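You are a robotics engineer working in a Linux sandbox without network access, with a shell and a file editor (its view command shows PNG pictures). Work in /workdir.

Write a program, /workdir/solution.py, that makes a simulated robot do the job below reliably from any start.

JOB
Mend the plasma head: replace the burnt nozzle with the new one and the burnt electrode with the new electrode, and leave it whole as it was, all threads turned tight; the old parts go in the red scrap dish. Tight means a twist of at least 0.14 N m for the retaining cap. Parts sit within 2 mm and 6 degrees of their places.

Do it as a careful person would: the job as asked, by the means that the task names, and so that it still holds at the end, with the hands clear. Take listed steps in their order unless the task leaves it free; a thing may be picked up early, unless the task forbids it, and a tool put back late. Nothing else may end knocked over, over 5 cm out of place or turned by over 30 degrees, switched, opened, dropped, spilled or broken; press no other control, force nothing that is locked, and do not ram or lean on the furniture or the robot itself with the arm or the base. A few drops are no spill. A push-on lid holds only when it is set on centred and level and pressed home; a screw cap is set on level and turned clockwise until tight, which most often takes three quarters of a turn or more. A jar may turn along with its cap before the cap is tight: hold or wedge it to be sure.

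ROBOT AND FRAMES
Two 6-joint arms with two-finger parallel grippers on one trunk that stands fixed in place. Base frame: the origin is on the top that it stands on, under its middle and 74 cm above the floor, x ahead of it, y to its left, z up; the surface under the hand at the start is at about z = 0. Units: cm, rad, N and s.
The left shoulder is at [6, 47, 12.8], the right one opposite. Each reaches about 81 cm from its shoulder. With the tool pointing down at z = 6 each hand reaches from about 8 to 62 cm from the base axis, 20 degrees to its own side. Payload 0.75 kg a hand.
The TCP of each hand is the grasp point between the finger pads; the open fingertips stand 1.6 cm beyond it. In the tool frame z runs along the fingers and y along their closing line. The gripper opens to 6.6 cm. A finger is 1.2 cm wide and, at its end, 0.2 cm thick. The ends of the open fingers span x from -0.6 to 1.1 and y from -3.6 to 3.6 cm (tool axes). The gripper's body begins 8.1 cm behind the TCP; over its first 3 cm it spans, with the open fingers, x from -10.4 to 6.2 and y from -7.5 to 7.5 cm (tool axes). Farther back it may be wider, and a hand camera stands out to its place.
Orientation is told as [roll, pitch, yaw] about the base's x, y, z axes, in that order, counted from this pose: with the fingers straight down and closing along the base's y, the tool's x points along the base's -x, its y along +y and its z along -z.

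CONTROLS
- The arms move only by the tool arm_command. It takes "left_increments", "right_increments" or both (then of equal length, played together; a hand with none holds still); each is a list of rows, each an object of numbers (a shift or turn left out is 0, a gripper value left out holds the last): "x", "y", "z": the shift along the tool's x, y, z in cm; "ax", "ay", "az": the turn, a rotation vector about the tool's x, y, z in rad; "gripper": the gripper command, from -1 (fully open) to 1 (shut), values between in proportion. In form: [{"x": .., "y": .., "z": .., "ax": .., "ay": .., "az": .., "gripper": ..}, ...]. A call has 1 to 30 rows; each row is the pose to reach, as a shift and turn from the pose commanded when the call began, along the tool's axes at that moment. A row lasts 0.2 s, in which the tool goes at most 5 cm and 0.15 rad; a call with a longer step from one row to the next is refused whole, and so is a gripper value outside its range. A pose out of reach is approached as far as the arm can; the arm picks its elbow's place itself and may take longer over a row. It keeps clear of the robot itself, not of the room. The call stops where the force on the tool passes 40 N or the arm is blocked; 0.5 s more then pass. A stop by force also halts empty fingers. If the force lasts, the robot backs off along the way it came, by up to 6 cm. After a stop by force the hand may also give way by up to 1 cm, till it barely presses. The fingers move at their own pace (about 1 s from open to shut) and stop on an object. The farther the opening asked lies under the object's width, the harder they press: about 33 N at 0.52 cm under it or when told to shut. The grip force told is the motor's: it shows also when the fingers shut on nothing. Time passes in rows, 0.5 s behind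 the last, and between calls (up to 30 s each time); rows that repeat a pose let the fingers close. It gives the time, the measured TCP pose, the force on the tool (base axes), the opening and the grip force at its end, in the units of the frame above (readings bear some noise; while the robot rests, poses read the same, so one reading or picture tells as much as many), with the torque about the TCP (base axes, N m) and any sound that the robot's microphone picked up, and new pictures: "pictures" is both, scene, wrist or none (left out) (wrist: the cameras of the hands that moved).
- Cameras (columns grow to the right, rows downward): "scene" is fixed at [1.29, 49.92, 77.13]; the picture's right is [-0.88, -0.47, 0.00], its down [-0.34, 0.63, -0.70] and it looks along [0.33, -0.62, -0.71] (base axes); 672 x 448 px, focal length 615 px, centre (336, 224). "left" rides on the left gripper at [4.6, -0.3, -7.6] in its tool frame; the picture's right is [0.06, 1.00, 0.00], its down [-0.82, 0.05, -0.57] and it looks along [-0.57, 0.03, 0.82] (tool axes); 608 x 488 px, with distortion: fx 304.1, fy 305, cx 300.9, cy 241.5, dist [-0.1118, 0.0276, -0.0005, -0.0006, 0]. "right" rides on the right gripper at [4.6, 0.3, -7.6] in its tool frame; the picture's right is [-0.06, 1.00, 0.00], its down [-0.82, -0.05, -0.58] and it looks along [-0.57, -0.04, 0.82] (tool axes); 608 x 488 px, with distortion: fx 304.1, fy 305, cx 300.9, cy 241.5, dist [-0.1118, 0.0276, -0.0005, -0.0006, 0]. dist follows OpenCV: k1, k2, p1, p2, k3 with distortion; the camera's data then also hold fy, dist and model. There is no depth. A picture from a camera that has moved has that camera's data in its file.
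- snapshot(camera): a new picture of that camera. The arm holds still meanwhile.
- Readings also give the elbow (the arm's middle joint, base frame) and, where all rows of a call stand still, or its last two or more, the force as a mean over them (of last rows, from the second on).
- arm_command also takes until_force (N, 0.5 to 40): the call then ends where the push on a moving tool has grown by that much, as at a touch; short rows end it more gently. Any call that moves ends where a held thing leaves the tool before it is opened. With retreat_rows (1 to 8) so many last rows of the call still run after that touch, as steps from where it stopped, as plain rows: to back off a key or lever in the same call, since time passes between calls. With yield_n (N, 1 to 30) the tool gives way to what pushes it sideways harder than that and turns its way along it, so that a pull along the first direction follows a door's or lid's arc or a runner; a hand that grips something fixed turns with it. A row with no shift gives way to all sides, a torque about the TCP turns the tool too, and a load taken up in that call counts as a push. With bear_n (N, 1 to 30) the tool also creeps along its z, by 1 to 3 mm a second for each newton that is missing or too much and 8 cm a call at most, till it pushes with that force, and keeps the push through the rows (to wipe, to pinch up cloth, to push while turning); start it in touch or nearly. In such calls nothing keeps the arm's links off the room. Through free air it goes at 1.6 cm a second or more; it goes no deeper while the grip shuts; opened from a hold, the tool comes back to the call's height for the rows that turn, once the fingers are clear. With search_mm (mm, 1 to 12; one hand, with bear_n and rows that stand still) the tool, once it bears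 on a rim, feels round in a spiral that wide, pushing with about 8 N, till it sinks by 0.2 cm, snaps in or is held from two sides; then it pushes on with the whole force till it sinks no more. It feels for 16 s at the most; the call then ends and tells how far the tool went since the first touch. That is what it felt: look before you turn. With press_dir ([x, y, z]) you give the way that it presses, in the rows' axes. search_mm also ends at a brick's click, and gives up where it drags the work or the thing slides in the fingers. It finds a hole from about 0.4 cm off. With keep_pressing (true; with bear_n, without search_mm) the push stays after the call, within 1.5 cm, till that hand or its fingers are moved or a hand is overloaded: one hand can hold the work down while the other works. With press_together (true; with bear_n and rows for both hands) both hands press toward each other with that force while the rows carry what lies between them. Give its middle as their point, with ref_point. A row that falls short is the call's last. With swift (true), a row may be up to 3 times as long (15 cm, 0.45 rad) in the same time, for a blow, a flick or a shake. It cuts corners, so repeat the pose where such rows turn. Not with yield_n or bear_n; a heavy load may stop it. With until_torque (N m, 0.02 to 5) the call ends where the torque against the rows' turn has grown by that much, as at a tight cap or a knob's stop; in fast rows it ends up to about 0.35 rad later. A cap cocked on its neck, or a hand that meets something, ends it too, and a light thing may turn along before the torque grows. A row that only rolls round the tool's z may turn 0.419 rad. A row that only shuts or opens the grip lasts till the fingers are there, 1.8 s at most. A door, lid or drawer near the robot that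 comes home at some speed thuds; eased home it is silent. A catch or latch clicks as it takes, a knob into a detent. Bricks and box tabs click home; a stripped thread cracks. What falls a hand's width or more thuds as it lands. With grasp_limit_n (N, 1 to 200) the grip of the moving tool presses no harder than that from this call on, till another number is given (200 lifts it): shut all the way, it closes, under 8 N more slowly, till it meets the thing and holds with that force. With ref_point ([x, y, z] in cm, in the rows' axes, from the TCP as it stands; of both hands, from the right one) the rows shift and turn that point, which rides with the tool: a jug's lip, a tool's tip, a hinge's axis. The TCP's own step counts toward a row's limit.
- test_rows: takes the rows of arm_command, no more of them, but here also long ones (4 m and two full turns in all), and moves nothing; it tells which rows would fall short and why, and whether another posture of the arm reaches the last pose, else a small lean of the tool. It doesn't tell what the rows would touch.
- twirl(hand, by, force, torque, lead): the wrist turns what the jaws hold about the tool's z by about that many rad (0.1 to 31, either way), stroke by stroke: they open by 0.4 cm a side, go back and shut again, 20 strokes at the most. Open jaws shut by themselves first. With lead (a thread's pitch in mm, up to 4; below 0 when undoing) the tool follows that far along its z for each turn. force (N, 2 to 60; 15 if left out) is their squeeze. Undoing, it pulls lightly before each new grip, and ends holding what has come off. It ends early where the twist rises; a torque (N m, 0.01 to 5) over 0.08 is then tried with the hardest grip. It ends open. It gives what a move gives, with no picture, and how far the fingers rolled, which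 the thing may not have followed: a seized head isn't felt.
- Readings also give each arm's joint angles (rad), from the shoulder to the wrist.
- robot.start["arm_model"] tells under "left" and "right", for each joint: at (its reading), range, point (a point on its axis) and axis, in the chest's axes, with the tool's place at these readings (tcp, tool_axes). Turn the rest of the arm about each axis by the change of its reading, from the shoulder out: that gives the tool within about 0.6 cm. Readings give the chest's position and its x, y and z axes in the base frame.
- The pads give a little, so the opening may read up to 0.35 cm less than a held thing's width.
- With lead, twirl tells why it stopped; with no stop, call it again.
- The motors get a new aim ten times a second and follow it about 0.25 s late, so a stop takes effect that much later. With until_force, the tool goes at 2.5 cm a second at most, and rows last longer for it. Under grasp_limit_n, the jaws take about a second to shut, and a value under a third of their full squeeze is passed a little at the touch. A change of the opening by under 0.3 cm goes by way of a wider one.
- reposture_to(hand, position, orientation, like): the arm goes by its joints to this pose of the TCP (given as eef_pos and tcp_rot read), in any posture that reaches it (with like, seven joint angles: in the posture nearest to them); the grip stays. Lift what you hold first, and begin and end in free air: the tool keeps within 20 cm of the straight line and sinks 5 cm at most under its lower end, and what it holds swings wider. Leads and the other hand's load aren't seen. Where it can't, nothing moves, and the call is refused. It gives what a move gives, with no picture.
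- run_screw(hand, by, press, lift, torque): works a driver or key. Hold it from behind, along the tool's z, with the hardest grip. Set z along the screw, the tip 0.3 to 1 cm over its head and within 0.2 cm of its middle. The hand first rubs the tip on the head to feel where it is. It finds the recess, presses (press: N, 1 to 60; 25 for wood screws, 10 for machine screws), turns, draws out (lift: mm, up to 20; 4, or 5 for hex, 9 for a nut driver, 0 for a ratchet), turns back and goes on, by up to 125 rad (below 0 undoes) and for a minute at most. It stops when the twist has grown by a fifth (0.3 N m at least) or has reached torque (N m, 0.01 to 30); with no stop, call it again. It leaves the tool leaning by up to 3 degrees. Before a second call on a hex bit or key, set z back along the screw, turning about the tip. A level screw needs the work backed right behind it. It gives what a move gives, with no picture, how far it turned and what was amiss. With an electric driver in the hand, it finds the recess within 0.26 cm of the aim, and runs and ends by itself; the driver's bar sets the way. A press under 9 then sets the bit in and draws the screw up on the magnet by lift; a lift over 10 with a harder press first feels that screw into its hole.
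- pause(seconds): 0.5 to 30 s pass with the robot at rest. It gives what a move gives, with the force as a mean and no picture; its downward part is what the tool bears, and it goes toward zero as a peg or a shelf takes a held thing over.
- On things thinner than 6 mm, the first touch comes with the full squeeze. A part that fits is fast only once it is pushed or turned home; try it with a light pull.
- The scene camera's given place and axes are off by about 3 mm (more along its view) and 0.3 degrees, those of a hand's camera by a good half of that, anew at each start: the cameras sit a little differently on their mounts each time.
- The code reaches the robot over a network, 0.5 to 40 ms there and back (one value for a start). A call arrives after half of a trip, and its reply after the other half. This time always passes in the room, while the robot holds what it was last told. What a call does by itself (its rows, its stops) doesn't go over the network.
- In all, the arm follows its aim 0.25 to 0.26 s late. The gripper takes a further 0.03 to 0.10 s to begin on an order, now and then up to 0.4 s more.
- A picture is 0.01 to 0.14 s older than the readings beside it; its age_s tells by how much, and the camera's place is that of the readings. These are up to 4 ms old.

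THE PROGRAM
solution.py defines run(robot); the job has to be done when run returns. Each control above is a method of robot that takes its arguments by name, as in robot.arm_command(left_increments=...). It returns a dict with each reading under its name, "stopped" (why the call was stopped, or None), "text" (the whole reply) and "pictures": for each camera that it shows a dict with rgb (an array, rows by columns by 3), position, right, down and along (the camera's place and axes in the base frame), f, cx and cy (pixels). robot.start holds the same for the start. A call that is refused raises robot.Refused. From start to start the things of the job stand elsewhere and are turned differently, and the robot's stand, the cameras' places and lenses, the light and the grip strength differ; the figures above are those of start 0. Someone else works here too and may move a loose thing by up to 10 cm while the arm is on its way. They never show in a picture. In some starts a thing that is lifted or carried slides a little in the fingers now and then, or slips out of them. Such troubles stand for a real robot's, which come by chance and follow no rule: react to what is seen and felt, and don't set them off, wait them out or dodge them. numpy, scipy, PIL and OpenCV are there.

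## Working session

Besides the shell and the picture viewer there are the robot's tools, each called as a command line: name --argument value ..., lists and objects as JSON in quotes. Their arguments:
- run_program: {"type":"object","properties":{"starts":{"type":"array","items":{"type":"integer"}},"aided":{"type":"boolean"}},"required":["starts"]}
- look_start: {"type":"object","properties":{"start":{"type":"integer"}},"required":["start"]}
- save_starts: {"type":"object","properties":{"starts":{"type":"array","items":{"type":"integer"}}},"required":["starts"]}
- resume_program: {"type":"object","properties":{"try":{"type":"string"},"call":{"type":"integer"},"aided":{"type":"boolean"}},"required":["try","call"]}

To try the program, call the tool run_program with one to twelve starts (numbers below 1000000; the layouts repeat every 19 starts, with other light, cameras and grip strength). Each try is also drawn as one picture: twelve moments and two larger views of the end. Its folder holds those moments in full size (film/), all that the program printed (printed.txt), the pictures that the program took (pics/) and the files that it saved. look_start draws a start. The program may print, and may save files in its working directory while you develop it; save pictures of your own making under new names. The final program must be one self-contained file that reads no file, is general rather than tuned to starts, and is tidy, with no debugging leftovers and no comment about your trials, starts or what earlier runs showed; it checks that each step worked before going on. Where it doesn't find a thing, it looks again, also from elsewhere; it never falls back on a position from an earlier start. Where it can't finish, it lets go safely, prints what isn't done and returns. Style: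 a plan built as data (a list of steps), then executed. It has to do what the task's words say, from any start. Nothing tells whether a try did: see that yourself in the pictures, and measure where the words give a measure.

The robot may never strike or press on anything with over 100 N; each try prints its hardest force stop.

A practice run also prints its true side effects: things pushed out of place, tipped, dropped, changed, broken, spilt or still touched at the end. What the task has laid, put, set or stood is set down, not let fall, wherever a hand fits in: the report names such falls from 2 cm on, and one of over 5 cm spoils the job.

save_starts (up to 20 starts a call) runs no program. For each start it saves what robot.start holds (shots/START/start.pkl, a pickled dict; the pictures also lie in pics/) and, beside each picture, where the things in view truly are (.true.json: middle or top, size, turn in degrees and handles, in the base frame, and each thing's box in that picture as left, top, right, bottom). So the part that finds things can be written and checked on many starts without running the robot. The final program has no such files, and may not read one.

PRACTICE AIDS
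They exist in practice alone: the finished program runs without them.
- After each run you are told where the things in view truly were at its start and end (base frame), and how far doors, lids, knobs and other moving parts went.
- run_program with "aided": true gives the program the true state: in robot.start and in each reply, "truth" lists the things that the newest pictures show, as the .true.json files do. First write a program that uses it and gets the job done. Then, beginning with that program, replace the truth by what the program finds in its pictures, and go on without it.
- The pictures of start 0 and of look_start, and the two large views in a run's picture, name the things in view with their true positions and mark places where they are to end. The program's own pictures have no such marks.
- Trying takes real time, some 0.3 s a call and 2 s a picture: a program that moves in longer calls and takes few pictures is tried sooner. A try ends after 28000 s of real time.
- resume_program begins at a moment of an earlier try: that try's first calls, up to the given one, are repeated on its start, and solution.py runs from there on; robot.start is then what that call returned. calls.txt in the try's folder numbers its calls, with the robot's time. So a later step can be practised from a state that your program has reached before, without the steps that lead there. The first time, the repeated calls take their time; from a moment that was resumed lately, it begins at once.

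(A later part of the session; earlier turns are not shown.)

```bash
cd /workdir && cat src/f_arm.py src/g_bench.py
```

```text
# ---------------------------------------------------------------------------------------------- arms

PINCH = np.array([0.35, 0.0, 1.3])
WIDE_OPEN = 6.6
TRAVEL_HEIGHT = 22.0
FAST, SLOW, CREEP = 3.5, 1.0, 0.25
# How far a joint's command has to lie beyond it before it moves, backwards and forwards.  For the shoulder, which
# bears the arm, this grows with each cm that the wrist is out.
JOINT_LAG = np.array([[-2.5, 0, -13, -2, -4.5, -3], [2.5, 7, 0, 2, 2.5, 3]]) / 1000
LAG_PER_CM = np.array([[0, -0.93, 0, 0, 0, 0], [0, -0.24, 0, 0, 0, 0]]) / 1000


class Trouble(Exception):
    """A step did not work out."""


class Missing(Trouble):
    """A thing is not where it was thought to be."""

    def __init__(self, thing, how="is not where it was"):
        super().__init__(f"the {thing.name} {how}")
        self.thing = thing


class Arm:
    """One arm with its hand and camera.  Its poses are the true ones as far as they are known: the skew and the
    lift, found by looking at the upright head, make up for what the readings get wrong."""

    def __init__(self, robot, side):
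        self.robot, self.side = robot, side
        start = robot.start
        model = start["arm_model"][side]
        chest = pose(start["chest position"], squared(np.transpose(start["chest axes"])))
        self.joints = [index for index, (low, high) in enumerate(model["range"]) if high > low]
        self.zero = np.array(model["at"])[self.joints]
        self.range = np.array(model["range"])[self.joints]
        self.points = carry(chest, np.array(model["point"])[self.joints])
        self.axes = unit(np.array(model["axis"])[self.joints]) @ chest[:3, :3].T
        self.tip = chest @ pose(model["tcp"], squared(np.transpose(model["tool_axes"])))
        self.shoulder = self.points[1]
        self.skew, self.lift, self.levelled = np.eye(3), 0.0, False
        self.learnt_lag = np.zeros((2, 6))
        self.held = self.grip = None
        self.aim, self.aim_is_exact = self._take(start), False
        view = View(start["pictures"][side])
        self.told_mount = self.mount = inverse(self.aim) @ view.camera
        self.mount_merit = 0.0
        self.calibrate_camera(view)

    # Kinematics

    def _chain(self, angles, true):
        rotation, shift, axes, points = np.eye(3), np.zeros(3), [], []
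        for axis, point, change in zip(self.axes, self.points, angles - self.zero):
            axes.append(rotation @ axis)
            points.append(rotation @ point + shift)
            wrist, step = rotation, turn(axis * change)
            rotation, shift = rotation @ step, shift + rotation @ (point - step @ point)
        tool = pose(shift, rotation) @ self.tip
        slopes = np.vstack([np.cross(axes, tool[:3, 3] - points).T, np.transpose(axes)])
        if true:
            tool = pose(tool[:3, 3] + self.lift * UP, wrist @ self.skew @ wrist.T @ tool[:3, :3])
        return tool, slopes, wrist

    def _solve(self, goal, angles, true=True):
        for _ in range(40):
            tool, slopes, _ = self._chain(angles, true)
            error = np.r_[goal[:3, 3] - tool[:3, 3], turn_of(goal[:3, :3] @ tool[:3, :3].T)]
            if np.abs(error * [1, 1, 1, 20, 20, 20]).max() < 2e-3:
                return angles
            step = np.linalg.lstsq(slopes, error, rcond=1e-5)[0]
            angles = np.clip(angles + step / max(1, np.abs(step).max() / 0.4), *self.range.T)
        return None

    def reaches(self, goal, least_bend=0.5):
        """Whether the arm reaches a pose with its elbow and wrist well bent."""
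        wrist = goal[:3, 3] - 20 * goal[:3, 2]
        if not 20 < np.linalg.norm(wrist - self.shoulder) < 62:
            return False
        swing = (bearing(self.shoulder, wrist) - bearing(self.shoulder, self.points[4])) * self.axes[0, 2]
        angles = self._solve(goal, np.array([self.zero[0] + swing, 0.2, 1.4, 0.0, 1.4, 0.0]))
        return angles is not None and angles[2] > least_bend and 0.4 < angles[4] < 2.1 and abs(angles[3]) < 1.3

    @property
    def tool(self):
        return self._chain(self.angles, True)[0]

    def true_up(self, rotation, lift):
        """Take in that the tool is truly turned by so much more, and so much higher, than was thought."""
        wrist = self._chain(self.angles, False)[2]
        self.skew = wrist.T @ rotation @ wrist @ self.skew
        self.lift += lift
        self.levelled = True

    # Readings

    def _take(self, reply):
        def reading(name):
            return np.array(reply[f"{self.side}_{name}"], float)
        read = pose(reading("eef_pos"), Rotation.from_euler("xyz", reading("tcp_rot")).as_matrix() @ TOOL_DOWN)
        self._follow(read, reading("joint angles")[self.joints])
        self.opening = float(reading("gripper_width"))
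        self.twist = float(reading("ft_torque") @ read[:3, 2])
        return read

    def _follow(self, read, near):
        angles = self._solve(read, near, true=False)
        self.angles = near if angles is None else angles

    def look(self):
        view = View(self.robot.snapshot(camera=self.side)["pictures"][self.side])
        self._follow(view.camera @ inverse(self.told_mount), self.angles)
        view.camera = self.tool @ self.mount
        return view

    def fingers(self):
        return fingers_shape(self.opening), self.tool

    def calibrate_camera(self, view):
        """Find the camera's place on the hand from where the open fingers show."""
        shape, tool = self.fingers()
        found = fit(shape, tool, [(view, ())], view.camera[:3, 3], [0.2] * 3 + [0.002] * 3, span=16)
        if found.merit > self.mount_merit:
            self.mount, self.mount_merit = inverse(found.place) @ view.camera, found.merit

    # Moves

    def _send(self, aims, opening=None, **options):
        """Command a list of poses, as the readings count them.  Tells why the arm stopped short, if it did."""
        for first in range(0, len(aims), 30):
            rows = []
            for aim in aims[first:first + 30]:
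                step = inverse(self.aim) @ aim
                numbers = np.r_[step[:3, 3], turn_of(step[:3, :3])].round(5)
                rows.append(dict(zip(("x", "y", "z", "ax", "ay", "az"), numbers.tolist())))
                if opening is not None:
                    rows[-1]["gripper"] = 1 - 2 * opening / WIDE_OPEN
            try:
                reply = self.robot.arm_command(**{f"{self.side}_increments": rows}, **options)
            except self.robot.Refused as refusal:
                raise Trouble(f"the {self.side} arm refused a move: {refusal}") from refusal
            read, stopped = self._take(reply), reply["stopped"]
            self.aim = read if stopped else aim
            self.aim_is_exact &= not stopped
            if self.held and (self.opening < 0.4 * self.held.width or "left the tool" in (stopped or "")):
                self._lose()
            if stopped:
                return stopped
        return None

    def _lose(self):
        part = self.held
        part.place, self.held, self.grip = self.tool @ self.grip, None, None
        raise Missing(part, "has slipped out of the fingers")

    def _lead(self, path):
        """The commands that take the tool along a path, each joint's running ahead by its lag; with the joints'
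        last angles and the ways they last went."""
        angles = anchor = self.angles
        way, aims = np.zeros(6), [self.aim]
        for tool in path:
            angles = self._solve(tool, angles)
            if angles is None:
                raise Trouble(f"the {self.side} arm cannot reach that far")
            going = np.abs(angles - anchor) > 0.0006
            way, anchor = np.where(going, np.sign(angles - anchor), way), np.where(going, angles, anchor)
            aims += stepped(aims[-1], self._command(angles, way), 4.8, 0.145)
        return aims[1:], angles, way

    def _command(self, angles, way=0):
        """The command that brings the joints to these angles from the given sides, or with none rests them there."""
        tool = self._chain(angles, False)[0]
        back, forth = JOINT_LAG + LAG_PER_CM * apart(carry(tool, -20 * UP), self.shoulder) + self.learnt_lag
        return self._chain(angles + (back + forth) / 2 + way * (forth - back) / 2, False)[0]

    def _fix_aim(self):
        """Rows count from the last command, which is not told at the start or after a stop: give a known one."""
        aim = self._command(self.angles)
        with suppress(self.robot.Refused):
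            self._take(self.robot.reposture_to(
                hand=self.side, position=aim[:3, 3].tolist(), like=np.insert(self.angles, 2, 0.0).tolist(),
                orientation=Rotation.from_matrix(aim[:3, :3] @ TOOL_DOWN).as_euler("xyz").tolist()))
            self.aim, self.aim_is_exact = aim, True

    def move(self, *goals, step=SLOW, free=True, opening=None):
        """Go along straight lines, so many cm a row.  Slow moves in free air teach the lags."""
        if free and not self.aim_is_exact:
            self._fix_aim()
        start, path = self.tool, []
        for goal in goals:
            leg = stepped(start, goal, step, 0.03 * step)
            if len(leg) > 2 and step > SLOW:
                leg[-1:] = [between(leg[-2], goal, share) for share in (0.6, 0.9, 1)]
            path += leg
            start = goal
        aims, angles, way = self._lead(path)
        stopped = self._send(aims, opening)
        if stopped:
            raise Trouble(f"the {self.side} arm was stopped: {stopped}")
        if free and step <= SLOW:
            self.learnt_lag += 0.2 * (angles - self.angles) * np.array([way < 0, way > 0])
            self.learnt_lag = np.clip(self.learnt_lag, -0.008, 0.008)

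    def settle(self, goal, point=PINCH, sideways=0.07, height=0.15):
        """Move in free air until that point of the tool is where it is asked to be."""
        for _ in range(4):
            self.move(goal)
            error = carry(self.tool, point) - carry(goal, point)
            if np.hypot(error[0], error[1]) < sideways and abs(error[2]) < height:
                break

    def aloft(self, tool):
        return shifted(tool, max(0.0, TRAVEL_HEIGHT - tool[2, 3]) * UP)

    def within_reach(self, tool):
        """The same place with the least lean away from the shoulder that lets the arm reach it."""
        sideways = np.cross(heading(bearing(self.shoulder, tool[:3, 3])), UP)
        for lean in np.arange(0, 0.8, 0.05):
            leaning = turned_about(tool, lean * sideways, carry(tool, PINCH))
            if self.reaches(leaning):
                return leaning
        return tool

    def travel(self, goal, opening=None):
        """Go to a pose over the top of everything on the bench."""
        if apart(goal[:3, 3], self.tool[:3, 3]) < 4 and goal[2, 3] > self.tool[2, 3] - 1:
            stations = [goal]
        else:
            stations = [self.within_reach(self.aloft(end)) for end in (self.tool, goal)] + [goal]
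        self.move(*stations, step=FAST, opening=opening)

    def go_home(self):
        outward = np.sign(self.shoulder[1])
        home = pose(self.shoulder * [1, 1, 0] + [26, -2 * outward, 26], tool_rotation(-0.4 * outward, 0))
        if apart(home[:3, 3], self.tool[:3, 3]) > 3:
            self.travel(home, None if self.held else WIDE_OPEN)

    def withdraw(self):
        """Draw the hand gently up from whatever it is at.  Only a held part comes along."""
        if self.tool[2, 3] < TRAVEL_HEIGHT:
            if not self.held:
                self.release(self.opening + 2)
            self.move(self.within_reach(shifted(self.tool, 4 * UP)), free=False)

    def shut(self, squeeze):
        self._send([self._command(self.angles)] * 5, 0.0, grasp_limit_n=squeeze)

    def release(self, opening):
        self.held = self.grip = None
        self._send([self._command(self.angles)] * 3, min(opening, WIDE_OPEN))

    def spin(self, angle, step=0.4, **options):
        """Roll the hand about its own axis, clockwise as seen from the wrist."""
        count = int(np.ceil(abs(angle) / step)) or 1
        return self._send([self.aim @ pose(rotation=turn(UP * angle * (row + 1) / count)) for row in range(count)],
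                          **options)

    def orbit(self, centre, angle, step, **options):
        """Swing the hand about an upright axis, anticlockwise as seen from above."""
        count = int(np.ceil(abs(angle) / step)) or 1
        path = [turned_about(self.tool, UP * angle * (row + 1) / count, centre) for row in range(count)]
        return self._send(self._lead(path)[0], **options)


# ------------------------------------------------------------------------------------ knowing the bench

MAST = (0.0, 0.0, 6.0, 14.0)
HAND_OUTLINE = np.array([(x, y, -8.1) for x in (-6, 0, 6.2) for y in (-7.5, -4, 0, 4, 7.5)]
                        + [(-10.4, y, -8.1) for y in (-3, 0, 3)] + [(6.5, 0, -6.5)])
FINGER_OUTLINE = np.array([(0.4, 0.2, 1.6), (0.2, 1.1, -0.4), (-1.4, 1.0, -2.0), (1.6, 2.0, -2.2), (2.0, 3.0, -4.5),
                           (-2.3, 3.0, -4.5)])
COCKINGS = [np.zeros(3)] + [tilt * heading(yaw) for tilt in (0.15, 0.3) for yaw in np.arange(8) * np.pi / 4]
LOOKOUTS = ((30, 22), (16, 22), (30, 6), (16, 4), (32, 36), (28, -6))


class Bench:
    """Where things are, kept up to date from pictures."""

    def __init__(self, robot):
        self.robot = robot
        self.arms = [Arm(robot, side) for side in ("left", "right")]
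        self.head, self.dish, self.cap = plasma_head(), scrap_dish(), retaining_cap()
        self.burnt_nozzle = nozzle("burnt nozzle", DARK, BURNT_TINT)
        self.burnt_electrode = electrode("burnt electrode", DARK, BURNT_TINT, pinch=3.5)
        self.new_nozzle = nozzle("new nozzle", COPPER, COPPER_TINT)
        self.new_electrode = electrode("new electrode", COPPER, COPPER_TINT, pinch=3.0)
        self.parts = [self.burnt_electrode, self.new_electrode, self.burnt_nozzle, self.new_nozzle, self.cap]
        self.mounted = {}
        self.seat(self.burnt_electrode)
        self.seat(self.burnt_nozzle)
        self.mount(self.cap, pose(CAP_SCREWED_HOME * UP))

    def seat(self, part):
        self.mount(part, pose(part.seat * UP))

    def mount(self, part, offset):
        """Note a part's pose on the head, or with None that it is off."""
        self.mounted.pop(part, None)
        if offset is not None:
            self.mounted[part] = offset
        self.head.shape = self.assembly()
        capped = self.cap in self.mounted
        self.head.patch = carry(self.mounted[self.cap], self.cap.patch) if capped else THREAD_PATCH
        self.put_head(self.head.place)

    def put_head(self, place):
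        self.head.place = place
        for part, offset in self.mounted.items():
            part.place = None if place is None else place @ offset

    def assembly(self, without=None):
        """The head with what shows of the parts on it."""
        shown = {part: offset for part, offset in self.mounted.items() if part is not without}
        if self.burnt_nozzle in self.mounted or self.new_nozzle in self.mounted:
            outer = [(part.shape, offset) for part, offset in shown.items() if part.width > 2]
            return Group(HEAD, *outer)
        return Group(HEAD, SWIRL_RING, *((part.shape, offset) for part, offset in shown.items()))

    def nearest_arm(self, point):
        return min(self.arms, key=lambda arm: apart(arm.shoulder, point))

    def holder(self, part):
        return next((arm for arm in self.arms if arm.held is part), None)

    def loose_parts(self):
        return [part for part in self.parts
                if part.place is not None and part not in self.mounted and not self.holder(part)]

    def is_seated(self, part):
        offset = self.mounted.get(part)
        return offset is not None and offset[2, 3] < part.seat + 0.3 and tilt_of(offset) < 0.1

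    def is_in_dish(self, part):
        return part in self.loose_parts() and np.abs(carry(inverse(self.dish.place), part.middle)[:2]).max() < 6

    def obstacles(self, thing, arm=None):
        """What may hide a thing."""
        found = []
        if thing is not self.head and self.head.place is not None:
            found.append((self.assembly(without=thing), self.head.place))
        if arm:
            found.append(arm.fingers())
            if arm.held not in (None, thing):
                found.append((arm.held.shape, arm.tool @ arm.grip))
        return found

    # Looking from afar

    def scene(self):
        return View(self.robot.snapshot(camera="scene")["pictures"]["scene"])

    def spot(self, view, thing, arm=None):
        """Look for a thing all over a picture, passing over what is known to be another."""
        others = [part.position for part in self.loose_parts() if part is not thing and part.tint == thing.tint]
        for found in search(view, thing, self.obstacles(thing, arm)):
            if found.share > 0.75 or all(apart(found.place[:3, 3], other) > 1.5 for other in others):
                return found
        return None

    def locate(self, *things):
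        """Find things with the scene camera, and what it does not show with the hands' cameras."""
        for arm in self.arms:
            arm.go_home()
        missing = self._note(self.scene(), things)
        for x, y in LOOKOUTS:
            for arm in self.arms:
                if missing:
                    outward = np.sign(arm.shoulder[1])
                    place = np.array([x, outward * y, 26.0])
                    arm.travel(arm.within_reach(pose(place, tool_rotation(bearing(arm.shoulder, place), -0.1))))
                    missing = self._note(arm.look(), missing, arm)
                    arm.go_home()
        if missing:
            raise Missing(missing[0], "is nowhere to be seen")

    def _note(self, view, things, arm=None):
        missing = []
        for thing in things:
            found = self.spot(view, thing, arm)
            if found is None:
                missing.append(thing)
            elif thing is self.head:
                self.put_head(pose(found.place[:3, 3] * [1, 1, 0], turn(bearing((0, 0), found.place[:2, 0]) * UP)))
            else:
                thing.place = found.place
        return missing

    # Looking from close by

    def see_head(self, arm, rough=False):
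        """Take a picture and fit the head in it.  As the head stands upright on the bench, whatever tilt and
        height it seems to have are errors of the arm."""
        view, centre = arm.look(), arm.tool[:3, 3]
        obstacles = self.obstacles(self.head, arm)
        if rough:
            found = fit(self.head.shape, self.head.place, [(view, obstacles)], centre, [1] * 3 + [0.07] * 3, span=50)
            if found.share < 0.6:
                found = max([found, *search(view, self.head, obstacles)], key=lambda other: other.merit)
            guess, spread = found.place, [0.3] * 3 + [0.03] * 3
        else:
            guess, spread = self.head.place, [0.2] * 3 + [0.012, 0.012, 0.04]
        obstacles += [(part.shape, guess @ offset) for part, offset in self.mounted.items()]
        found = fit(HEAD, guess, [(view, obstacles + [(SWIRL_RING, guess)])], centre, spread)
        if not convincing(found, 25):
            if not rough:
                return self.see_head(arm, rough=True)
            raise Missing(self.head)
        error = turn(turn_onto(found.place[:3, 2], UP))
        if not arm.levelled:
            yaw = turn_of(self.head.place[:3, :3] @ (error @ found.place[:3, :3]).T)[2]
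            error = turn(np.clip(yaw, -0.11, 0.11) * UP) @ error
        place = turned_about(found.place, turn_of(error), centre)
        arm.true_up(error, -place[2, 3])
        self.put_head(shifted(place, -place[2, 3] * UP))
        view.camera = arm.tool @ arm.mount
        return view

    def see_mounted(self, arm, part, view):
        """Find how a part sits on the head, where it may also be cocked.  Tells whether it shows there."""
        obstacles = self.obstacles(part, arm)

        def fitted(guess, span, sideways, tilt):
            return fit(part.shape, guess, [(view, obstacles)], carry(guess, 1.5 * UP),
                       [sideways, sideways, 0.4, tilt, tilt, 0.001], span)
        found = fitted(part.place, 12, 0.04, 0.03)
        if not convincing(found):
            others = [self.head.place @ turned_about(pose(height * UP), tilt, (height + 2) * UP)
                      for height in part.seat + np.arange(0, 2.2, 0.7) for tilt in COCKINGS]
            trials = shortlist(view, part.shape, others, obstacles, 0.3, 5)
            found = max((fitted(*trial, 0.15, 0.08) for trial in trials), key=lambda trial: trial.merit, default=found)
        if convincing(found):
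            self.mount(part, inverse(self.head.place) @ found.place)
        return convincing(found)

    def see_loose(self, arm, thing, rough=False):
        view = arm.look()
        if rough:
            found = self.spot(view, thing, arm)
            guess, spread = found and found.place, [0.6, 0.6, 0.4, 0.03, 0.03, 0.05]
        else:
            guess, spread = thing.place, [0.3, 0.3, 0.2, 0.02, 0.02, 0.001]
        if guess is not None:
            found = fit(thing.shape, guess, [(view, self.obstacles(thing, arm))], guess[:3, 3], spread, span=16)
        if guess is None or not convincing(found):
            raise Missing(thing)
        thing.place = found.place
        return view

    def see_held(self, arm, view):
        """Find how the held part sits in the fingers, where it may have slid or swung.  Tells whether it shows."""
        part, tool = arm.held, arm.tool
        obstacles, pinch, last = self.obstacles(part, arm), carry(tool, PINCH), tool @ arm.grip

        def fitted(guess, span):
            return fit(part.shape, guess, [(view, obstacles)], pinch, [0.25, 0.05, 0.25, 0.04, 0.07, 0.002], span,
                       tool[:3, :3])
        found = fitted(last, 0)
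        others = [turned_about(shifted(last, -slide * UP), swing * tool[:3, 1], pinch)
                  for slide in np.arange(-0.4, 2.1, 0.4) for swing in np.arange(-3, 4) * 0.14]
        other = max((fitted(*trial) for trial in shortlist(view, part.shape, others, obstacles, 0.15, 4)),
                    key=lambda trial: trial.merit, default=found)
        if other.merit > found.merit + 0.12 * found.total:
            found = other
        if found.share > 0.3:
            arm.grip = inverse(tool) @ found.place
        part.place = tool @ arm.grip
        return found.share > 0.3

    # Room

    def clearance(self, tool, part):
        """How far the open hand stays from everything but the part that it is at."""
        jaws = FINGER_OUTLINE + [0, opening_for(part) / 2, 0]
        points = carry(tool, np.vstack([HAND_OUTLINE, jaws, jaws * [1, -1, 1]]))
        posts = [MAST] + [(*other.position[:2], other.shape.radius, other.position[2] + other.shape.height)
                          for other in self.loose_parts() if other is not part]
        if apart(carry(tool, PINCH), self.head.position) > 2:
            posts += [(*self.head.position[:2], radius, top) for radius, top in ((2.6, 16), (5, 5.2), (9, 1.5))]
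        posts = np.array(posts)
        sideways = np.linalg.norm(points[:, None, :2] - posts[:, :2], axis=2) - posts[:, 2]
        return float(np.maximum(sideways, points[:, 2:] - posts[:, 3]).min())

    def free_spots(self):
        """Places on the bench with room to stand a part, the handiest first."""
        for arm in self.arms:
            arm.go_home()
        grid = np.stack(np.meshgrid(np.arange(4.0, 48), np.arange(-40.0, 41), [0.0], indexing="ij"), axis=-1)[:, :, 0]
        room = room_map(self.scene(), grid)
        for thing, radius in [(self.head, 9), (self.dish, 8), *((part, 4) for part in self.loose_parts())]:
            room = np.minimum(room, np.linalg.norm((grid - thing.position)[..., :2], axis=-1) - radius)
        distance = np.linalg.norm(grid - self.head.position, axis=-1)
        cost = distance + 6 * np.maximum(6 - room, 0) + 2 * np.maximum(grid[..., 0] - self.head.position[0], 0)
        spots = []
        for index in np.argsort(cost, axis=None):
            point = grid.reshape(-1, 3)[index]
            if room.flat[index] >= 3.5 and all(apart(point, other) > 3 for other in spots):
                spots.append(point)
        return spots


def opening_for(part):
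    return min(part.width + 2.2, WIDE_OPEN)
```

```bash
cd /workdir && cat src/h_handling.py src/i_turning.py src/j_plan.py
```

```text
# ------------------------------------------------------------------------------------------ handling

HOVER = 6.5
LEANS = np.arange(0, 0.85, 0.1)
SWINGS = (0, 0.35, -0.35, 0.7, -0.7, 1.05, -1.05, 1.4, -1.4)
Carry = namedtuple("Carry", "cost arm taking leaving")


def grasp_pose(part, foot, rotation, pinch=PINCH):
    return pose(foot + part.pinch * UP - rotation @ pinch, rotation)


def erect_over(arm, foot):
    """The tool pose that has the held part upright with its foot at that point."""
    place = arm.tool @ arm.grip
    return shifted(turned_about(arm.tool, turn_onto(place[:3, 2], UP), place[:3, 3]), foot - place[:3, 3])


def best_turn(bench, arm, part, foot, lean):
    """The cost and the rotation of the handiest way to hold an upright part there with that lean."""
    options = []
    rise = part.stops[0] - foot[2] if foot[2] > 9 else HOVER
    for swing in SWINGS:
        rotation = tool_rotation(bearing(arm.shoulder, foot) + swing, lean)
        tool = grasp_pose(part, foot, rotation)
        room = bench.clearance(tool, part)
        if room > 0.3:
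            options.append((0.15 * abs(swing) + 0.3 * max(0, 2.5 - room), swing, tool))
    for cost, _, tool in sorted(options, key=lambda option: option[:2]):
        if arm.reaches(shifted(tool, rise * UP)) and arm.reaches(tool):
            return cost, tool[:3, :3]
    return None


def plan_carry(bench, part, target):
    """The arm and the tool rotations that take a part from where it is to stand on a point, or None."""
    holder = bench.holder(part)
    if holder:
        leaving = best_turn(bench, holder, part, target, np.arctan2(-holder.grip[0, 2], -holder.grip[2, 2]))
        return leaving and Carry(leaving[0], holder, None, leaving[1])
    best = None
    for lean in LEANS:
        for arm in sorted(bench.arms, key=lambda arm: apart(arm.shoulder, target)):
            if best and best.cost <= lean:
                return best
            leaving = best_turn(bench, arm, part, target, lean)
            taking = leaving and best_turn(bench, arm, part, centred_foot(part), lean)
            if taking and (best is None or lean + taking[0] + leaving[0] < best.cost):
                best = Carry(lean + taking[0] + leaving[0], arm, taking[1], leaving[1])
    return best


def make_way(bench, arm):
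    for other in bench.arms:
        if other is not arm:
            other.go_home()


def look_at_head(bench, arm):
    """Take a picture of the whole head, from which the arm also takes its bearings."""
    make_way(bench, arm)
    towards = bearing(arm.shoulder, bench.head.position)
    back = max(4.0, apart(arm.shoulder, bench.head.position) - 57)
    place = bench.head.position - back * heading(towards) + 23 * UP
    arm.travel(arm.within_reach(pose(place, tool_rotation(towards, 0.2))), WIDE_OPEN)
    return bench.see_head(arm, rough=True)


def approach(bench, arm, part, rotation):
    """Bring the open hand over a part and look.  Tells whether the part is still about where it was."""
    expected = part.position
    if not arm.levelled:
        look_at_head(bench, arm)
    make_way(bench, arm)
    rise = max(part.stops[0] - part.position[2], 5) if part in bench.mounted else HOVER
    arm.travel(arm.within_reach(grasp_pose(part, centred_foot(part) + rise * UP, rotation)), opening_for(part))
    sight(bench, arm, part, rough=True)
    return apart(part.position, expected) < 2


def pick_up(bench, part, target):
    """Get a part into a hand in such a way that it can be left at the target, which is given as a function."""
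    for _ in range(4):
        plan = plan_carry(bench, part, target())
        if plan is None:
            raise Trouble(f"the {part.name} cannot be carried there from where it is")
        if plan.arm.held is part:
            return plan
        if approach(bench, plan.arm, part, plan.taking):
            close_in(bench, plan.arm, part, lambda: grasp_pose(part, centred_foot(part), plan.taking))
            grasp(plan.arm, part)
            lift(bench, plan.arm)
            return plan
    raise Trouble(f"the {part.name} does not stay in one place")


def centred_foot(part):
    """Where the part's foot would be if it stood upright under its pinch."""
    return carry(part.place, part.pinch * UP) - part.pinch * UP


def sight(bench, arm, part, rough=False):
    if part not in bench.mounted:
        bench.see_loose(arm, part, rough)
    else:
        bench.see_mounted(arm, part, bench.see_head(arm, rough))


def close_in(bench, arm, part, goal):
    """Bring the open fingers down round a part, looking just over its top and again beside it."""
    over = shifted(goal(), (part.shape.height - part.pinch + 1.0) * UP)
    arm.settle(arm.within_reach(over), sideways=0.25, height=0.4)
    sight(bench, arm, part)
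    arm.settle(shifted(goal(), 0.5 * UP), sideways=0.12, height=0.25)
    sight(bench, arm, part)
    arm.settle(goal())


def shut_on(arm, part):
    arm.shut(part.squeeze)
    if abs(arm.opening - part.width + 0.1) > 0.35:
        raise Missing(part, "is not between the fingers as it should be")


def grasp(arm, part):
    shut_on(arm, part)
    arm.held, arm.grip = part, inverse(arm.tool) @ part.place
    arm.grip[1, 3] = 0


def lift(bench, arm):
    """Try the held part with a light pull, and draw it straight up until it is clear."""
    part, low = arm.held, arm.tool
    arm.move(shifted(low, 0.9 * UP), step=CREEP, free=False)
    if arm.tool[2, 3] < low[2, 3] + 0.35:
        arm.move(low, free=False)
        arm.release(opening_for(part))
        raise Trouble(f"the {part.name} does not come free")
    rise = part.stops[0] - part.position[2] if part in bench.mounted else 3.0
    bench.mount(part, None)
    arm.move(shifted(low, rise * UP), step=0.5, free=False)


def bring(arm, rotation, foot):
    arm.travel(arm.within_reach(pose(foot - rotation @ arm.grip[:3, 3], rotation)))


def set_down(arm, foot):
    """Lower the held part until it stands, and let go."""
    part = arm.held
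    arm.settle(erect_over(arm, foot + 0.9 * UP), arm.grip[:3, 3], sideways=0.3, height=0.2)
    above = arm.tool
    for depth in np.arange(0.5, 3.3, 0.3):
        arm.move(shifted(above, -depth * UP), step=CREEP, free=False)
        if arm.tool[2, 3] > above[2, 3] - depth + 0.3:
            break
    part.place = pose(carry(arm.tool, arm.grip[:3, 3]))
    let_go(arm, part)


def let_go(arm, part):
    arm.release(opening_for(part))
    arm.move(arm.within_reach(shifted(arm.tool, (part.shape.height - part.pinch + 2) * UP)), free=False)


def set_aside(bench, part):
    """Stand a part on a free spot of the bench."""
    plans = ((spot, plan_carry(bench, part, spot)) for spot in bench.free_spots())
    costs = [(plan.cost + 0.02 * apart(spot, bench.head.position), spot)
             for spot, plan in islice(filter(lambda option: option[1], plans), 10)]
    if not costs:
        raise Trouble(f"there is no room for the {part.name}")
    spot = min(costs, key=lambda option: option[0])[1]
    plan = pick_up(bench, part, lambda: spot)
    bring(plan.arm, plan.leaving, spot + 3 * UP)
    bench.see_held(plan.arm, plan.arm.look())
    set_down(plan.arm, spot)
    bench.see_loose(plan.arm, part)


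def watch(bench, arm):
    """Where the held part's foot is from the head's, and how the part tilts."""
    if not bench.see_held(arm, bench.see_head(arm)):
        raise Trouble(f"the {arm.held.name} cannot be made out in the fingers")
    return arm.held.position - bench.head.position, tilt_of(arm.held.place)


def line_up(bench, arm, height, sideways):
    for _ in range(5):
        arm.settle(erect_over(arm, bench.head.position + height * UP), arm.grip[:3, 3], sideways, height=0.2)
        offset, tilt = watch(bench, arm)
        if np.hypot(*offset[:2]) < sideways + 0.03 and tilt < 0.04:
            return


def push_home(bench, arm):
    """Feed the held part down the head's axis.  Tells whether it went all the way."""
    for height in arm.held.pushes:
        for _ in range(2):
            arm.move(erect_over(arm, bench.head.position + height * UP), step=CREEP, free=False)
            offset, tilt = watch(bench, arm)
            if offset[2] < height + 0.28 or tilt > 0.12:
                break
        if offset[2] > height + 0.28 or tilt > 0.12:
            return False
    return True


def insert(bench, arm):
    part = arm.held
    bench.see_held(arm, bench.see_head(arm, rough=True))
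    for height in part.stops[:-1]:
        line_up(bench, arm, height, 0.15)
    for _ in range(4):
        line_up(bench, arm, part.stops[-1], 0.06)
        if push_home(bench, arm):
            bench.seat(part)
            let_go(arm, part)
            return
        arm.move(shifted(arm.tool, (part.stops[-1] - part.position[2]) * UP), step=0.5, free=False)
        watch(bench, arm)
    raise Trouble(f"the {part.name} does not go in")


# ------------------------------------------------------------------------------------ turning the cap

TURNING_PINCH = np.array([0.08, 0.0, 1.3])
# The tool's lean and how far it may swing to either side: upright where the arm reaches that far.
STROKES = ((0.0, 2.6), (0.15, 1.0), (0.3, 0.9), (0.45, 0.8))
THREAD_ANGLE = 21.0
TIGHTENING_TWIST, PROVING_TWIST = 0.25, 0.2


class Wrench:
    """A hand round the cap, turning it stroke by stroke.  Swings count anticlockwise as seen from above."""

    def __init__(self, bench):
        self.bench, self.cap = bench, bench.cap
        self.arm = arm = bench.nearest_arm(bench.head.position)
        if not approach(bench, arm, self.cap, tool_rotation(bearing(arm.shoulder, bench.head.position), 0)):
            raise Trouble("the head has been moved")
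        for self.lean, self.reach in STROKES:
            if arm.reaches(self.pose_at(min(self.reach, 1.0)), least_bend=0.3):
                break
        else:
            raise Trouble("the head is too far away to turn its cap")
        arm.settle(arm.within_reach(shifted(self.pose_at(0), 2.5 * UP)), sideways=0.25, height=0.4)
        sight(bench, arm, self.cap)
        arm.settle(self.pose_at(0), sideways=0.2, height=0.3)

    def pose_at(self, swing):
        rotation = tool_rotation(bearing(self.arm.shoulder, self.bench.head.position) + swing, self.lean)
        return grasp_pose(self.cap, centred_foot(self.cap), rotation, TURNING_PINCH)

    @property
    def swing(self):
        return turn_of(self.arm.tool[:3, :3] @ self.pose_at(0)[:3, :3].T)[2]

    def swing_to(self, swing, step=0.4, **options):
        """Tells why the hand stopped short, if it did."""
        if self.lean == 0:
            return self.arm.spin(self.swing - swing, step, **options)
        return self.arm.orbit(self.bench.head.position, swing - self.swing, min(step, 0.1), **options)

    def take_hold(self, swing):
        self.swing_to(swing)
        sight(self.bench, self.arm, self.cap)
        self.arm.settle(self.pose_at(self.swing))
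        shut_on(self.arm, self.cap)

    def undo(self, angle):
        for _ in range(int(np.ceil(angle / (2 * self.reach)))):
            self.take_hold(-self.reach)
            self.swing_to(self.reach, 0.3)
            self.arm.release(WIDE_OPEN)

    def meets_twist(self, reach, step, twist):
        """Make one stroke clockwise.  Tells whether the cap held against that twist."""
        self.take_hold(reach)
        self.arm.move(shifted(self.arm.tool, -0.15 * UP), step=CREEP, free=False)
        stopped = self.swing_to(-reach, step, until_torque=twist)
        self.arm.release(WIDE_OPEN)
        return "torque" in (stopped or "")

    def tighten(self):
        for _ in range(int(np.ceil(1.6 * THREAD_ANGLE / (2 * self.reach)))):
            if self.meets_twist(self.reach, 0.18, TIGHTENING_TWIST) and self.meets_twist(0.4, 0.06, PROVING_TWIST):
                return
        raise Trouble("the cap does not come tight")

    def leave(self):
        """Take the hand off and look.  Tells whether the cap is down at the foot of its thread."""
        self.swing_to(0.0)
        self.arm.move(self.arm.within_reach(shifted(self.arm.tool, 4 * UP)), free=False)
        if not self.bench.see_mounted(self.arm, self.cap, self.bench.see_head(self.arm)):
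            raise Missing(self.cap)
        return self.bench.mounted[self.cap][2, 3] < (CAP_SCREWED_HOME + self.cap.seat) / 2
# ---------------------------------------------------------------------------------------------- steps

def survey(bench):
    for arm in bench.arms:
        arm.go_home()
        arm.calibrate_camera(arm.look())
    bench.locate(bench.head, bench.dish, bench.new_nozzle, bench.new_electrode)


def unscrew_cap(bench):
    wrench = Wrench(bench)
    wrench.undo(THREAD_ANGLE)
    if wrench.leave():
        raise Trouble("the cap has not risen on its thread")


def turn_cap_back(bench):
    if bench.cap in bench.mounted:
        wrench = Wrench(bench)
        wrench.undo(5.0)
        wrench.leave()


def set_cap_aside(bench):
    if bench.cap not in bench.loose_parts():
        set_aside(bench, bench.cap)


def scrap(bench, part, beyond):
    """Take a burnt part off the head and stand it in the dish, so far beyond the middle as seen from the arm."""
    def spot():
        middle = bench.dish.position
        return middle + beyond * heading(bearing(bench.nearest_arm(middle).shoulder, middle)) + DISH_FLOOR * UP
    if not bench.is_in_dish(part):
        plan = pick_up(bench, part, spot)
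        arm = plan.arm
        bring(arm, plan.leaving, spot() + 11 * UP)
        bench.see_loose(arm, bench.dish, rough=True)
        bring(arm, plan.leaving, spot() + 4 * UP)
        bench.see_held(arm, bench.see_loose(arm, bench.dish))
        set_down(arm, spot())
        bench.see_loose(arm, part)
    if not bench.is_in_dish(part):
        raise Trouble(f"the {part.name} is not in the dish")


def fit_part(bench, part):
    if not bench.is_seated(part):
        plan = pick_up(bench, part, lambda: bench.head.position + part.seat * UP)
        arm, short_of = plan.arm, 6 * plan.leaving[:, 2] * [1, 1, 0]
        bring(arm, plan.leaving, bench.head.position + (part.stops[0] + 1.0) * UP - short_of)
        insert(bench, arm)
        if not bench.see_mounted(arm, part, bench.see_head(arm)):
            raise Missing(part)
    if not bench.is_seated(part):
        raise Trouble(f"the {part.name} does not sit right")


def tighten_cap(bench):
    wrench = Wrench(bench)
    wrench.tighten()
    if not wrench.leave():
        raise Trouble("the cap has stuck before the end of its thread")


def clear_hands(bench):
    for arm in bench.arms:
        arm.go_home()


# ------------------------------------------------------------------------------- setting things right

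def find_again(bench, thing):
    """Look for a thing that has been moved or has fallen.  What was last over the head is first looked for on it."""
    if thing in bench.parts and thing.place is not None and apart(thing.position, bench.head.position) < 4:
        arm = bench.nearest_arm(bench.head.position)
        bench.seat(thing)
        if bench.see_mounted(arm, thing, look_at_head(bench, arm)):
            return
        bench.mount(thing, None)
    bench.locate(thing)


def recover(bench, trouble):
    """Get the hands clear; then find what went missing, or else set down what they hold, to take it afresh."""
    for arm in bench.arms:
        arm.withdraw()
    if isinstance(trouble, Missing):
        find_again(bench, trouble.thing)
    else:
        for arm in bench.arms:
            if arm.held:
                set_aside(bench, arm.held)


def give_up(bench):
    for _ in range(3):
        with suppress(Trouble):
            recover(bench, None)
            return clear_hands(bench)


# ----------------------------------------------------------------------------------------------- plan

TRIES = 7
Step = namedtuple("Step", "what action arguments remedy", defaults=((), None))


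def make_plan(bench):
    """Each action checks its own result.  A remedy is what to do before trying the action again."""
    return [
        Step("find the head, the dish and the new parts", survey),
        Step("unscrew the cap", unscrew_cap),
        Step("set the cap aside", set_cap_aside, remedy=turn_cap_back),
        Step("put the burnt nozzle in the dish", scrap, (bench.burnt_nozzle, 2.8)),
        Step("put the burnt electrode in the dish", scrap, (bench.burnt_electrode, -1.5)),
        Step("put the new electrode in", fit_part, (bench.new_electrode,)),
        Step("put the new nozzle on", fit_part, (bench.new_nozzle,)),
        Step("put the cap on", fit_part, (bench.cap,)),
        Step("screw the cap tight", tighten_cap, remedy=turn_cap_back),
        Step("take the hands away", clear_hands),
    ]


def carry_out(bench, step):
    """Tells whether the step was done, at once or after setting right what went wrong."""
    last_trouble = None
    for _ in range(TRIES):
        try:
            if last_trouble:
                recover(bench, last_trouble)
                if step.remedy:
                    step.remedy(bench)
            step.action(bench, *step.arguments)
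            return True
        except Trouble as trouble:
            print(f"Trying to {step.what}: {trouble}.")
            last_trouble = trouble
    return False


def run(robot):
    bench = Bench(robot)
    plan = make_plan(bench)
    for index, step in enumerate(plan):
        if not carry_out(bench, step):
            give_up(bench)
            print("Not done:", "; ".join(later.what for later in plan[index:]) + ".")
            return
    print("The head is mended.")
```

```bash
cd /workdir && cat dev/build.sh dev/trace.py && cat dev/L.py dev/S.py && ls dev runs | head -120
```

```text
#!/bin/bash
cd /workdir
if [ "$1" = final ]; then cat src/*.py > solution.py; else cat src/*.py dev/trace.py $1 > solution.py; fi
python3 -m py_compile solution.py && wc -l solution.py; rm -rf __pycache__; date


# ---- dev tracing (not part of the final program)
import pickle as _pk, sys as _sys, time as _time, traceback as _tb, os as _os
_run, _fit, _plan = run, fit, make_plan
_LOG=[]; _F=None; _ST={'truth':{},'clock':0,'n':0}
np.set_printoptions(suppress=True,linewidth=250,precision=2)
def _changed(n,t):
    v=(t['centre'],t['tilt'],t.get('turn') if n.startswith('plasma') else 0); old=_ST.get(n); _ST[n]=v; return v!=old
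def _w(*a): print(*a,file=_F); _F.flush()
def _who(depth=2,n=4):
    f=_sys._getframe(depth); out=[]
    while f and len(out)<n:
        if f.f_code.co_name not in('_send','<lambda>','run','_run','call','<listcomp>','act'): out.append(f.f_code.co_name)
        f=f.f_back
    return '<'.join(out)
class _Robot:
    def __init__(s,r): s._r=r; s.start=r.start; s.Refused=r.Refused
    def __getattr__(s,name):
        def call(**k):
            o=getattr(s._r,name)(**k); _ST['n']+=1
            _LOG.append((name,k,{a:b for a,b in o.items() if a!='pictures'}))
            _ST['clock']=o.get('clock',_ST['clock'])
            if name=='arm_command':
                h='left' if 'left_increments' in k else 'right'
                extra=[l for l in o['text'].split('\n') if not l.startswith(('clock','left','right','chest'))]
                _w('%3d t%.0f %s n%d'%(_ST['n'],o['clock'],h[0],len(k[h+'_increments'])),_who(),np.array(o[h+'_eef_pos']),'F',o[h+'_wrist_force'],'Tz',o[h+'_ft_torque'][2],'w',o[h+'_gripper_width'],*extra)
            elif name=='snapshot':
                _ST['truth']={t['name']:t for t in o.get('truth',[]) if 'centre' in t}
                _w('%3d snapshot'%_ST['n'],k['camera'],' '.join('%s%s/%s'%(''.join(x[0] for x in n.split()),t['centre'],t['tilt']) for n,t in _ST['truth'].items() if n.startswith(('new','burnt','ret','swirl','plasma')) and _changed(n,t)).replace(', ',','))
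            return o
        return call
def fit(shape,guess,sights,pivot,spread,span=0,frame=np.eye(3)):
    r=_fit(shape,guess,sights,pivot,spread,span,frame); who=_who(2,2)
    if 'search' not in who and ('fitted' not in who or 'see_mounted' in who):
        _w('      fit',who,'%.2f/%d'%(r.share,r.count),'at',r.place[:3,3],'tilt %.1f'%np.degrees(tilt_of(r.place)),'moved',carry(r.place@inverse(guess),pivot)-pivot)
        v,ob=sights[0]; _ST.setdefault('fits',[]).append((_ST['n'],who,marks_of(v,shape,r.place,pivot,ob).pixels.astype(np.float32),r.place,v.camera))
    return r
_see_held=Bench.see_held
def _sh(self,arm,view):
    t=_time.process_time(); g0=arm.grip; ok=_see_held(self,arm,view); part=arm.held; ob=self.obstacles(part,arm)
    m=marks_of(view,part.shape,part.place,part.position,ob); off,w=edge_offsets(view,m,1) if len(m.pixels) else (np.zeros(1),np.zeros(1))
    tr=_ST['truth'].get(part.name); th=_ST['truth'].get('plasma head'); c=carry(part.place,part.shape.height/2*UP)
    _w('      held',ok,'%.2f/%d'%(np.mean((abs(off)<1)&(w>.15)),len(off)),'foot-head',part.position-self.head.position,'tilt %.1f'%np.degrees(tilt_of(part.place)),'slid',inverse(arm.grip)[:3,:3]@(PINCH-arm.grip[:3,3]),
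       *(('ERR',c-self.head.position-np.array(tr['centre'])+np.array(th['centre'])*[1,1,0],tr['tilt']) if tr and th else ()),'%.1fs'%(_time.process_time()-t))
    _ST.setdefault('fits',[]).append((_ST['n'],'see_held<'+_who(2,1),m.pixels.astype(np.float32),part.place,view.camera,arm.tool,g0,arm.opening,self.head.place))
    return ok
Bench.see_held=_sh
_see_mounted=Bench.see_mounted
def _sm(self,arm,part,view):
    ok=_see_mounted(self,arm,part,view); o=self.mounted.get(part); who=_who(2,2)
    _w('      mounted' if who.startswith('sight') else '   seated',part.name,ok,o[:3,3],'tilt %.1f'%np.degrees(tilt_of(o)),who); return ok
Bench.see_mounted=_sm
def make_plan(bench):
    _ST['bench']=bench
    def wrap(step):
        def act(*a):
            _w('==',step.what); return step.action(*a)
        return step._replace(action=act)
    return [wrap(s) for s in _plan(bench)]
def run(robot):
    global _F, print
    _F=open('trace.txt','w'); _p=print
    def print(*a,**k):
        _p(*a,**k)
        if 'file' not in k: _p('>>',*a,file=_F)
    t=_time.time()
    try: _run(_Robot(robot))
    except Exception: _w(_tb.format_exc()); print(_tb.format_exc()[-700:])
    finally:
        _Robot(robot).snapshot(camera='scene')
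        _pk.dump((robot.start,_LOG,_ST.get('fits')),open('log.pkl','wb')); _w('wall',_time.time()-t,'cpu',_time.process_time())
import sys, pickle, glob, json, cv2, numpy as np
sys.path.insert(0,'/workdir/dev')
import S
np.set_printoptions(suppress=True,linewidth=250,precision=2)
class Run:
    def __init__(s,name):
        s.name=name; s.start,s.log,s.fits=pickle.load(open(f'/workdir/runs/{name}/log.pkl','rb'))
        s.snaps=[n for n,(nm,k,o) in enumerate(s.log,1) if nm=='snapshot']
        s.files=[f for f in sorted(glob.glob(f'/workdir/runs/{name}/pics/*.png'),key=lambda f:int(f.split('/')[-1].split('_')[0])) if not f.split('/')[-1].startswith('000')]
    def view(s,n,camera=None):
        f=s.files[s.snaps.index(n)]; cam=s.log[n-1][1]['camera']
        p=dict(s.start['pictures'][cam]); p['rgb']=cv2.imread(f)[...,::-1]
        v=S.View(p)
        if camera is not None: v.camera=camera
        return v
    def truth(s,n): return {t['name']:t for t in s.log[n-1][2].get('truth',[]) if 'centre' in t}
import glob as _g
exec(''.join(open(f).read() for f in sorted(_g.glob('/workdir/src/*.py'))))
dev:
D.json
D2.json
L.py
S.py
band.py
build.sh
bundle.py
cal.py
crop.py
data.py
dims.py
e1.py
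e2.py
e3.py
efit.py
errs.py
fits.py
headmoves.py
joints.py
kin.py
lag2.py
lag3.py
lagfit.py
lagrows.pkl
mont.py
ov.py
pics.py
plot.py
replay.py
t.py
t2.py
t3.py
trace.py
vis.py
x_lag.py
xlib.py

runs:
002_start0
003_start0
004_start0
005_start0
006_start0
007_start0
008_start18
008_start2
008_start4
009_start0
009_start12
009_start4
010_start0
010_start3
011_start0
011_start12
011_start4
012_start1
012_start10
012_start2
012_start3
012_start4
012_start5
012_start6
012_start7
012_start8
012_start9
013_start1
013_start10
013_start11
013_start13
013_start14
013_start15
013_start16
013_start17
013_start18
013_start19
013_start20
013_start4
014_start10
014_start13
014_start15
014_start21
014_start22
014_start23
014_start24
014_start25
014_start26
014_start27
014_start28
014_start4
```

```bash
cd /workdir && cat dev/fits.py dev/pics.py dev/errs.py dev/replay.py; cat shots/0/*.true.json 2>/dev/null | head -80; ls shots/0 shots/0/pics
```

```text
# overlay of the fit marks on the pictures:  fits.py run out callno...
import sys, pickle, glob, cv2, numpy as np
run,out=sys.argv[1:3]; want=[int(x) for x in sys.argv[3:]]
start,log,fits=pickle.load(open(f'runs/{run}/log.pkl','rb'))
snaps=[n for n,(name,k,o) in enumerate(log,1) if name=='snapshot']
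files=[f for f in sorted(glob.glob(f'runs/{run}/pics/*.png'),key=lambda f:int(f.split('/')[-1].split('_')[0])) if not f.split('/')[-1].startswith('000')]
tiles=[]
for n in want:
    im=cv2.imread(files[snaps.index(n)]); mine=[f for f in fits if f[0]==n and len(f[2])]
    last=mine[-1][2] if mine else np.array([[300,240.]])
    c=(last.min(0)+last.max(0))/2; h=int(max(70,(last.max(0)-last.min(0)).max()/2+25)); 
    x0,y0=int(c[0]-h),int(c[1]-h); s=420/(2*h)
    M=np.array([[s,0,-s*x0+s/2-.5],[0,s,-s*y0+s/2-.5]]); t=cv2.warpAffine(im,M,(420,420),flags=cv2.INTER_CUBIC)
    t=(255*(t/255.)**0.7).astype(np.uint8)
    for f,col in zip(mine[::-1][:2],[(0,255,0),(255,128,0)]):
        for p in f[2]: cv2.circle(t,tuple(np.round(M@[p[0],p[1],1]).astype(int)),1,col,-1)
    cv2.putText(t,str(n),(5,20),0,.6,(0,0,255),2); tiles.append(t)
while len(tiles)%3 and len(tiles)>3: tiles.append(0*tiles[0])
cv2.imwrite(f'view/{out}.png',np.vstack([np.hstack(tiles[i:i+3]) for i in range(0,len(tiles),3)]))
# pics.py out run:call run:call ...   (full pictures side by side)
import sys, pickle, glob, cv2, numpy as np
tiles=[]
for a in sys.argv[2:]:
    run,n=a.split(':'); n=int(n)
    start,log,fits=pickle.load(open(f'runs/{run}/log.pkl','rb'))
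    snaps=[i for i,(name,k,o) in enumerate(log,1) if name=='snapshot']
    files=[f for f in sorted(glob.glob(f'runs/{run}/pics/*.png'),key=lambda f:int(f.split('/')[-1].split('_')[0])) if not f.split('/')[-1].startswith('000')]
    im=cv2.imread(files[snaps.index(n)]); t=np.zeros((488,672,3),np.uint8); t[:im.shape[0],:im.shape[1]]=im
    mine=[f for f in fits or [] if f[0]==n and len(f[2])]
    for f in mine[-1:]:
        for p in f[2][::2]: t[int(round(p[1])),int(round(p[0]))]=(0,255,0)
    cv2.putText(t,a,(5,20),0,.6,(0,0,255),2); tiles.append(t)
if len(tiles)%2 and len(tiles)>1: tiles.append(0*tiles[0])
cv2.imwrite(f'view/{sys.argv[1]}.png',np.vstack([np.hstack(tiles[i:i+2]) for i in range(0,len(tiles),2)]))
import sys; sys.path.insert(0,'/workdir/dev')
from L import *
for name in sys.argv[1:]:
    r=Run(name); rows={}
    for f in r.fits:
        if not f[1].startswith('see_held<watch'): continue
        n,_,_,place,cam,tool,g0,opening,head=f; T=r.truth(n)
        pn,h=('new electrode',4.6) if opening<2 else ('new nozzle',4.035) if opening<3.5 else ('retaining cap',4.4)
        if pn not in T or 'plasma head' not in T: continue
        top={'new electrode':12.95,'new nozzle':12.95,'retaining cap':13.0}[pn]
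        if place[2,3]<top or place[2,3]>top+1.5: continue
        e=S.carry(place,h/2*S.UP)-head[:3,3]-np.array(T[pn]['centre'])+np.array(T['plasma head']['centre'])*[1,1,0]
        fw=S.unit(-tool[:3,0]*[1,1,0]); side=np.cross(S.UP,fw)
        rows.setdefault(pn,[]).append([np.arccos(-tool[2,2]),e@fw*10,e@side*10,e[2]*10,T[pn]['tilt']])
    print(name.ljust(12),*['| %s n%2d lean %.1f fw %4.1f sd %4.1f z %4.1f t %.0f'%(pn.split()[1][:3],len(v),*np.mean(v[:6],0)) for pn,v in rows.items()])
import sys; sys.path.insert(0,'/workdir/dev')
from L import *
import os
def load(kind,per=2):
    cache=f'/tmp/held_{kind}.pkl'
    if not os.path.exists(cache):
        D=[]
        for name in sorted(os.path.basename(p) for p in glob.glob('/workdir/runs/01[2-9]_*')):
            r=Run(name); got=[]
            for f in r.fits or []:
                if not f[1].startswith('see_held<watch') or len(f)<9: continue
                n,_,_,place,cam,tool,g0,opening,head=f; T=r.truth(n)
                pn='new electrode' if opening<2 else 'new nozzle' if opening<3.5 else 'retaining cap'
                if kind not in pn or pn not in T or 'plasma head' not in T or not 13.0<place[2,3]<14.6: continue
                p=dict(r.start['pictures'][r.log[n-1][1]['camera']]); p['rgb']=cv2.imread(r.files[r.snaps.index(n)])[...,::-1].copy()
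                true=np.array(T[pn]['centre'])-np.array(T['plasma head']['centre'])*[1,1,0]+head[:3,3]
                got.append(dict(name=name,n=n,pic=p,cam=cam,tool=tool,place=place,opening=opening,head=head,true=true,tilt=T[pn]['tilt']))
            D+=got[:per]
        pickle.dump(D,open(cache,'wb'))
    D=pickle.load(open(cache,'rb'))
    for d in D: d['view']=S.View(d['pic']); d['view'].camera=d['cam']
    return D
def errors(D,shape,thick=0.0,h=4.6):
    out=[]
    for d in D:
        tool=d['tool']; ob=[(S.Group(S.HEAD,S.SWIRL_RING),d['head']),(S.fingers_shape(d['opening']-thick),tool)]
        place=d['place']
        for _ in range(3):
            f=S.fit(shape,place,[(d['view'],ob)],S.carry(tool,S.PINCH),[0.25,0.05,0.25,0.04,0.07,0.002],0,tool[:3,:3]); place=f.place
        e=S.carry(place,h/2*S.UP)-d['true']; fw=S.unit(-tool[:3,0]*[1,1,0]); side=np.cross(S.UP,fw)
        out.append([np.arccos(-tool[2,2]),e@fw*10,e@side*10,e[2]*10,np.degrees(place[:3,2]@fw),d['tilt'],f.share])
    return np.array(out)
def report(label,o):
    s=label.ljust(26)
    for m in (o[:,0]<.3,o[:,0]>=.3):
        if m.any(): a=o[m]; s+=' | fw %4.1f±%.1f z %4.1f±%.1f pitch %4.1f±%.1f true %.1f share %.2f'%(a[:,1].mean(),a[:,1].std(),a[:,3].mean(),a[:,3].std(),a[:,4].mean(),a[:,4].std(),a[:,5].mean(),a[:,6].mean())
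    print(s,flush=True)
shots/0:
pics
start.pkl

shots/0/pics:
000_left.json
000_left.png
000_left.true.json
000_right.json
000_right.png
000_right.true.json
000_scene.json
000_scene.png
000_scene.true.json
```

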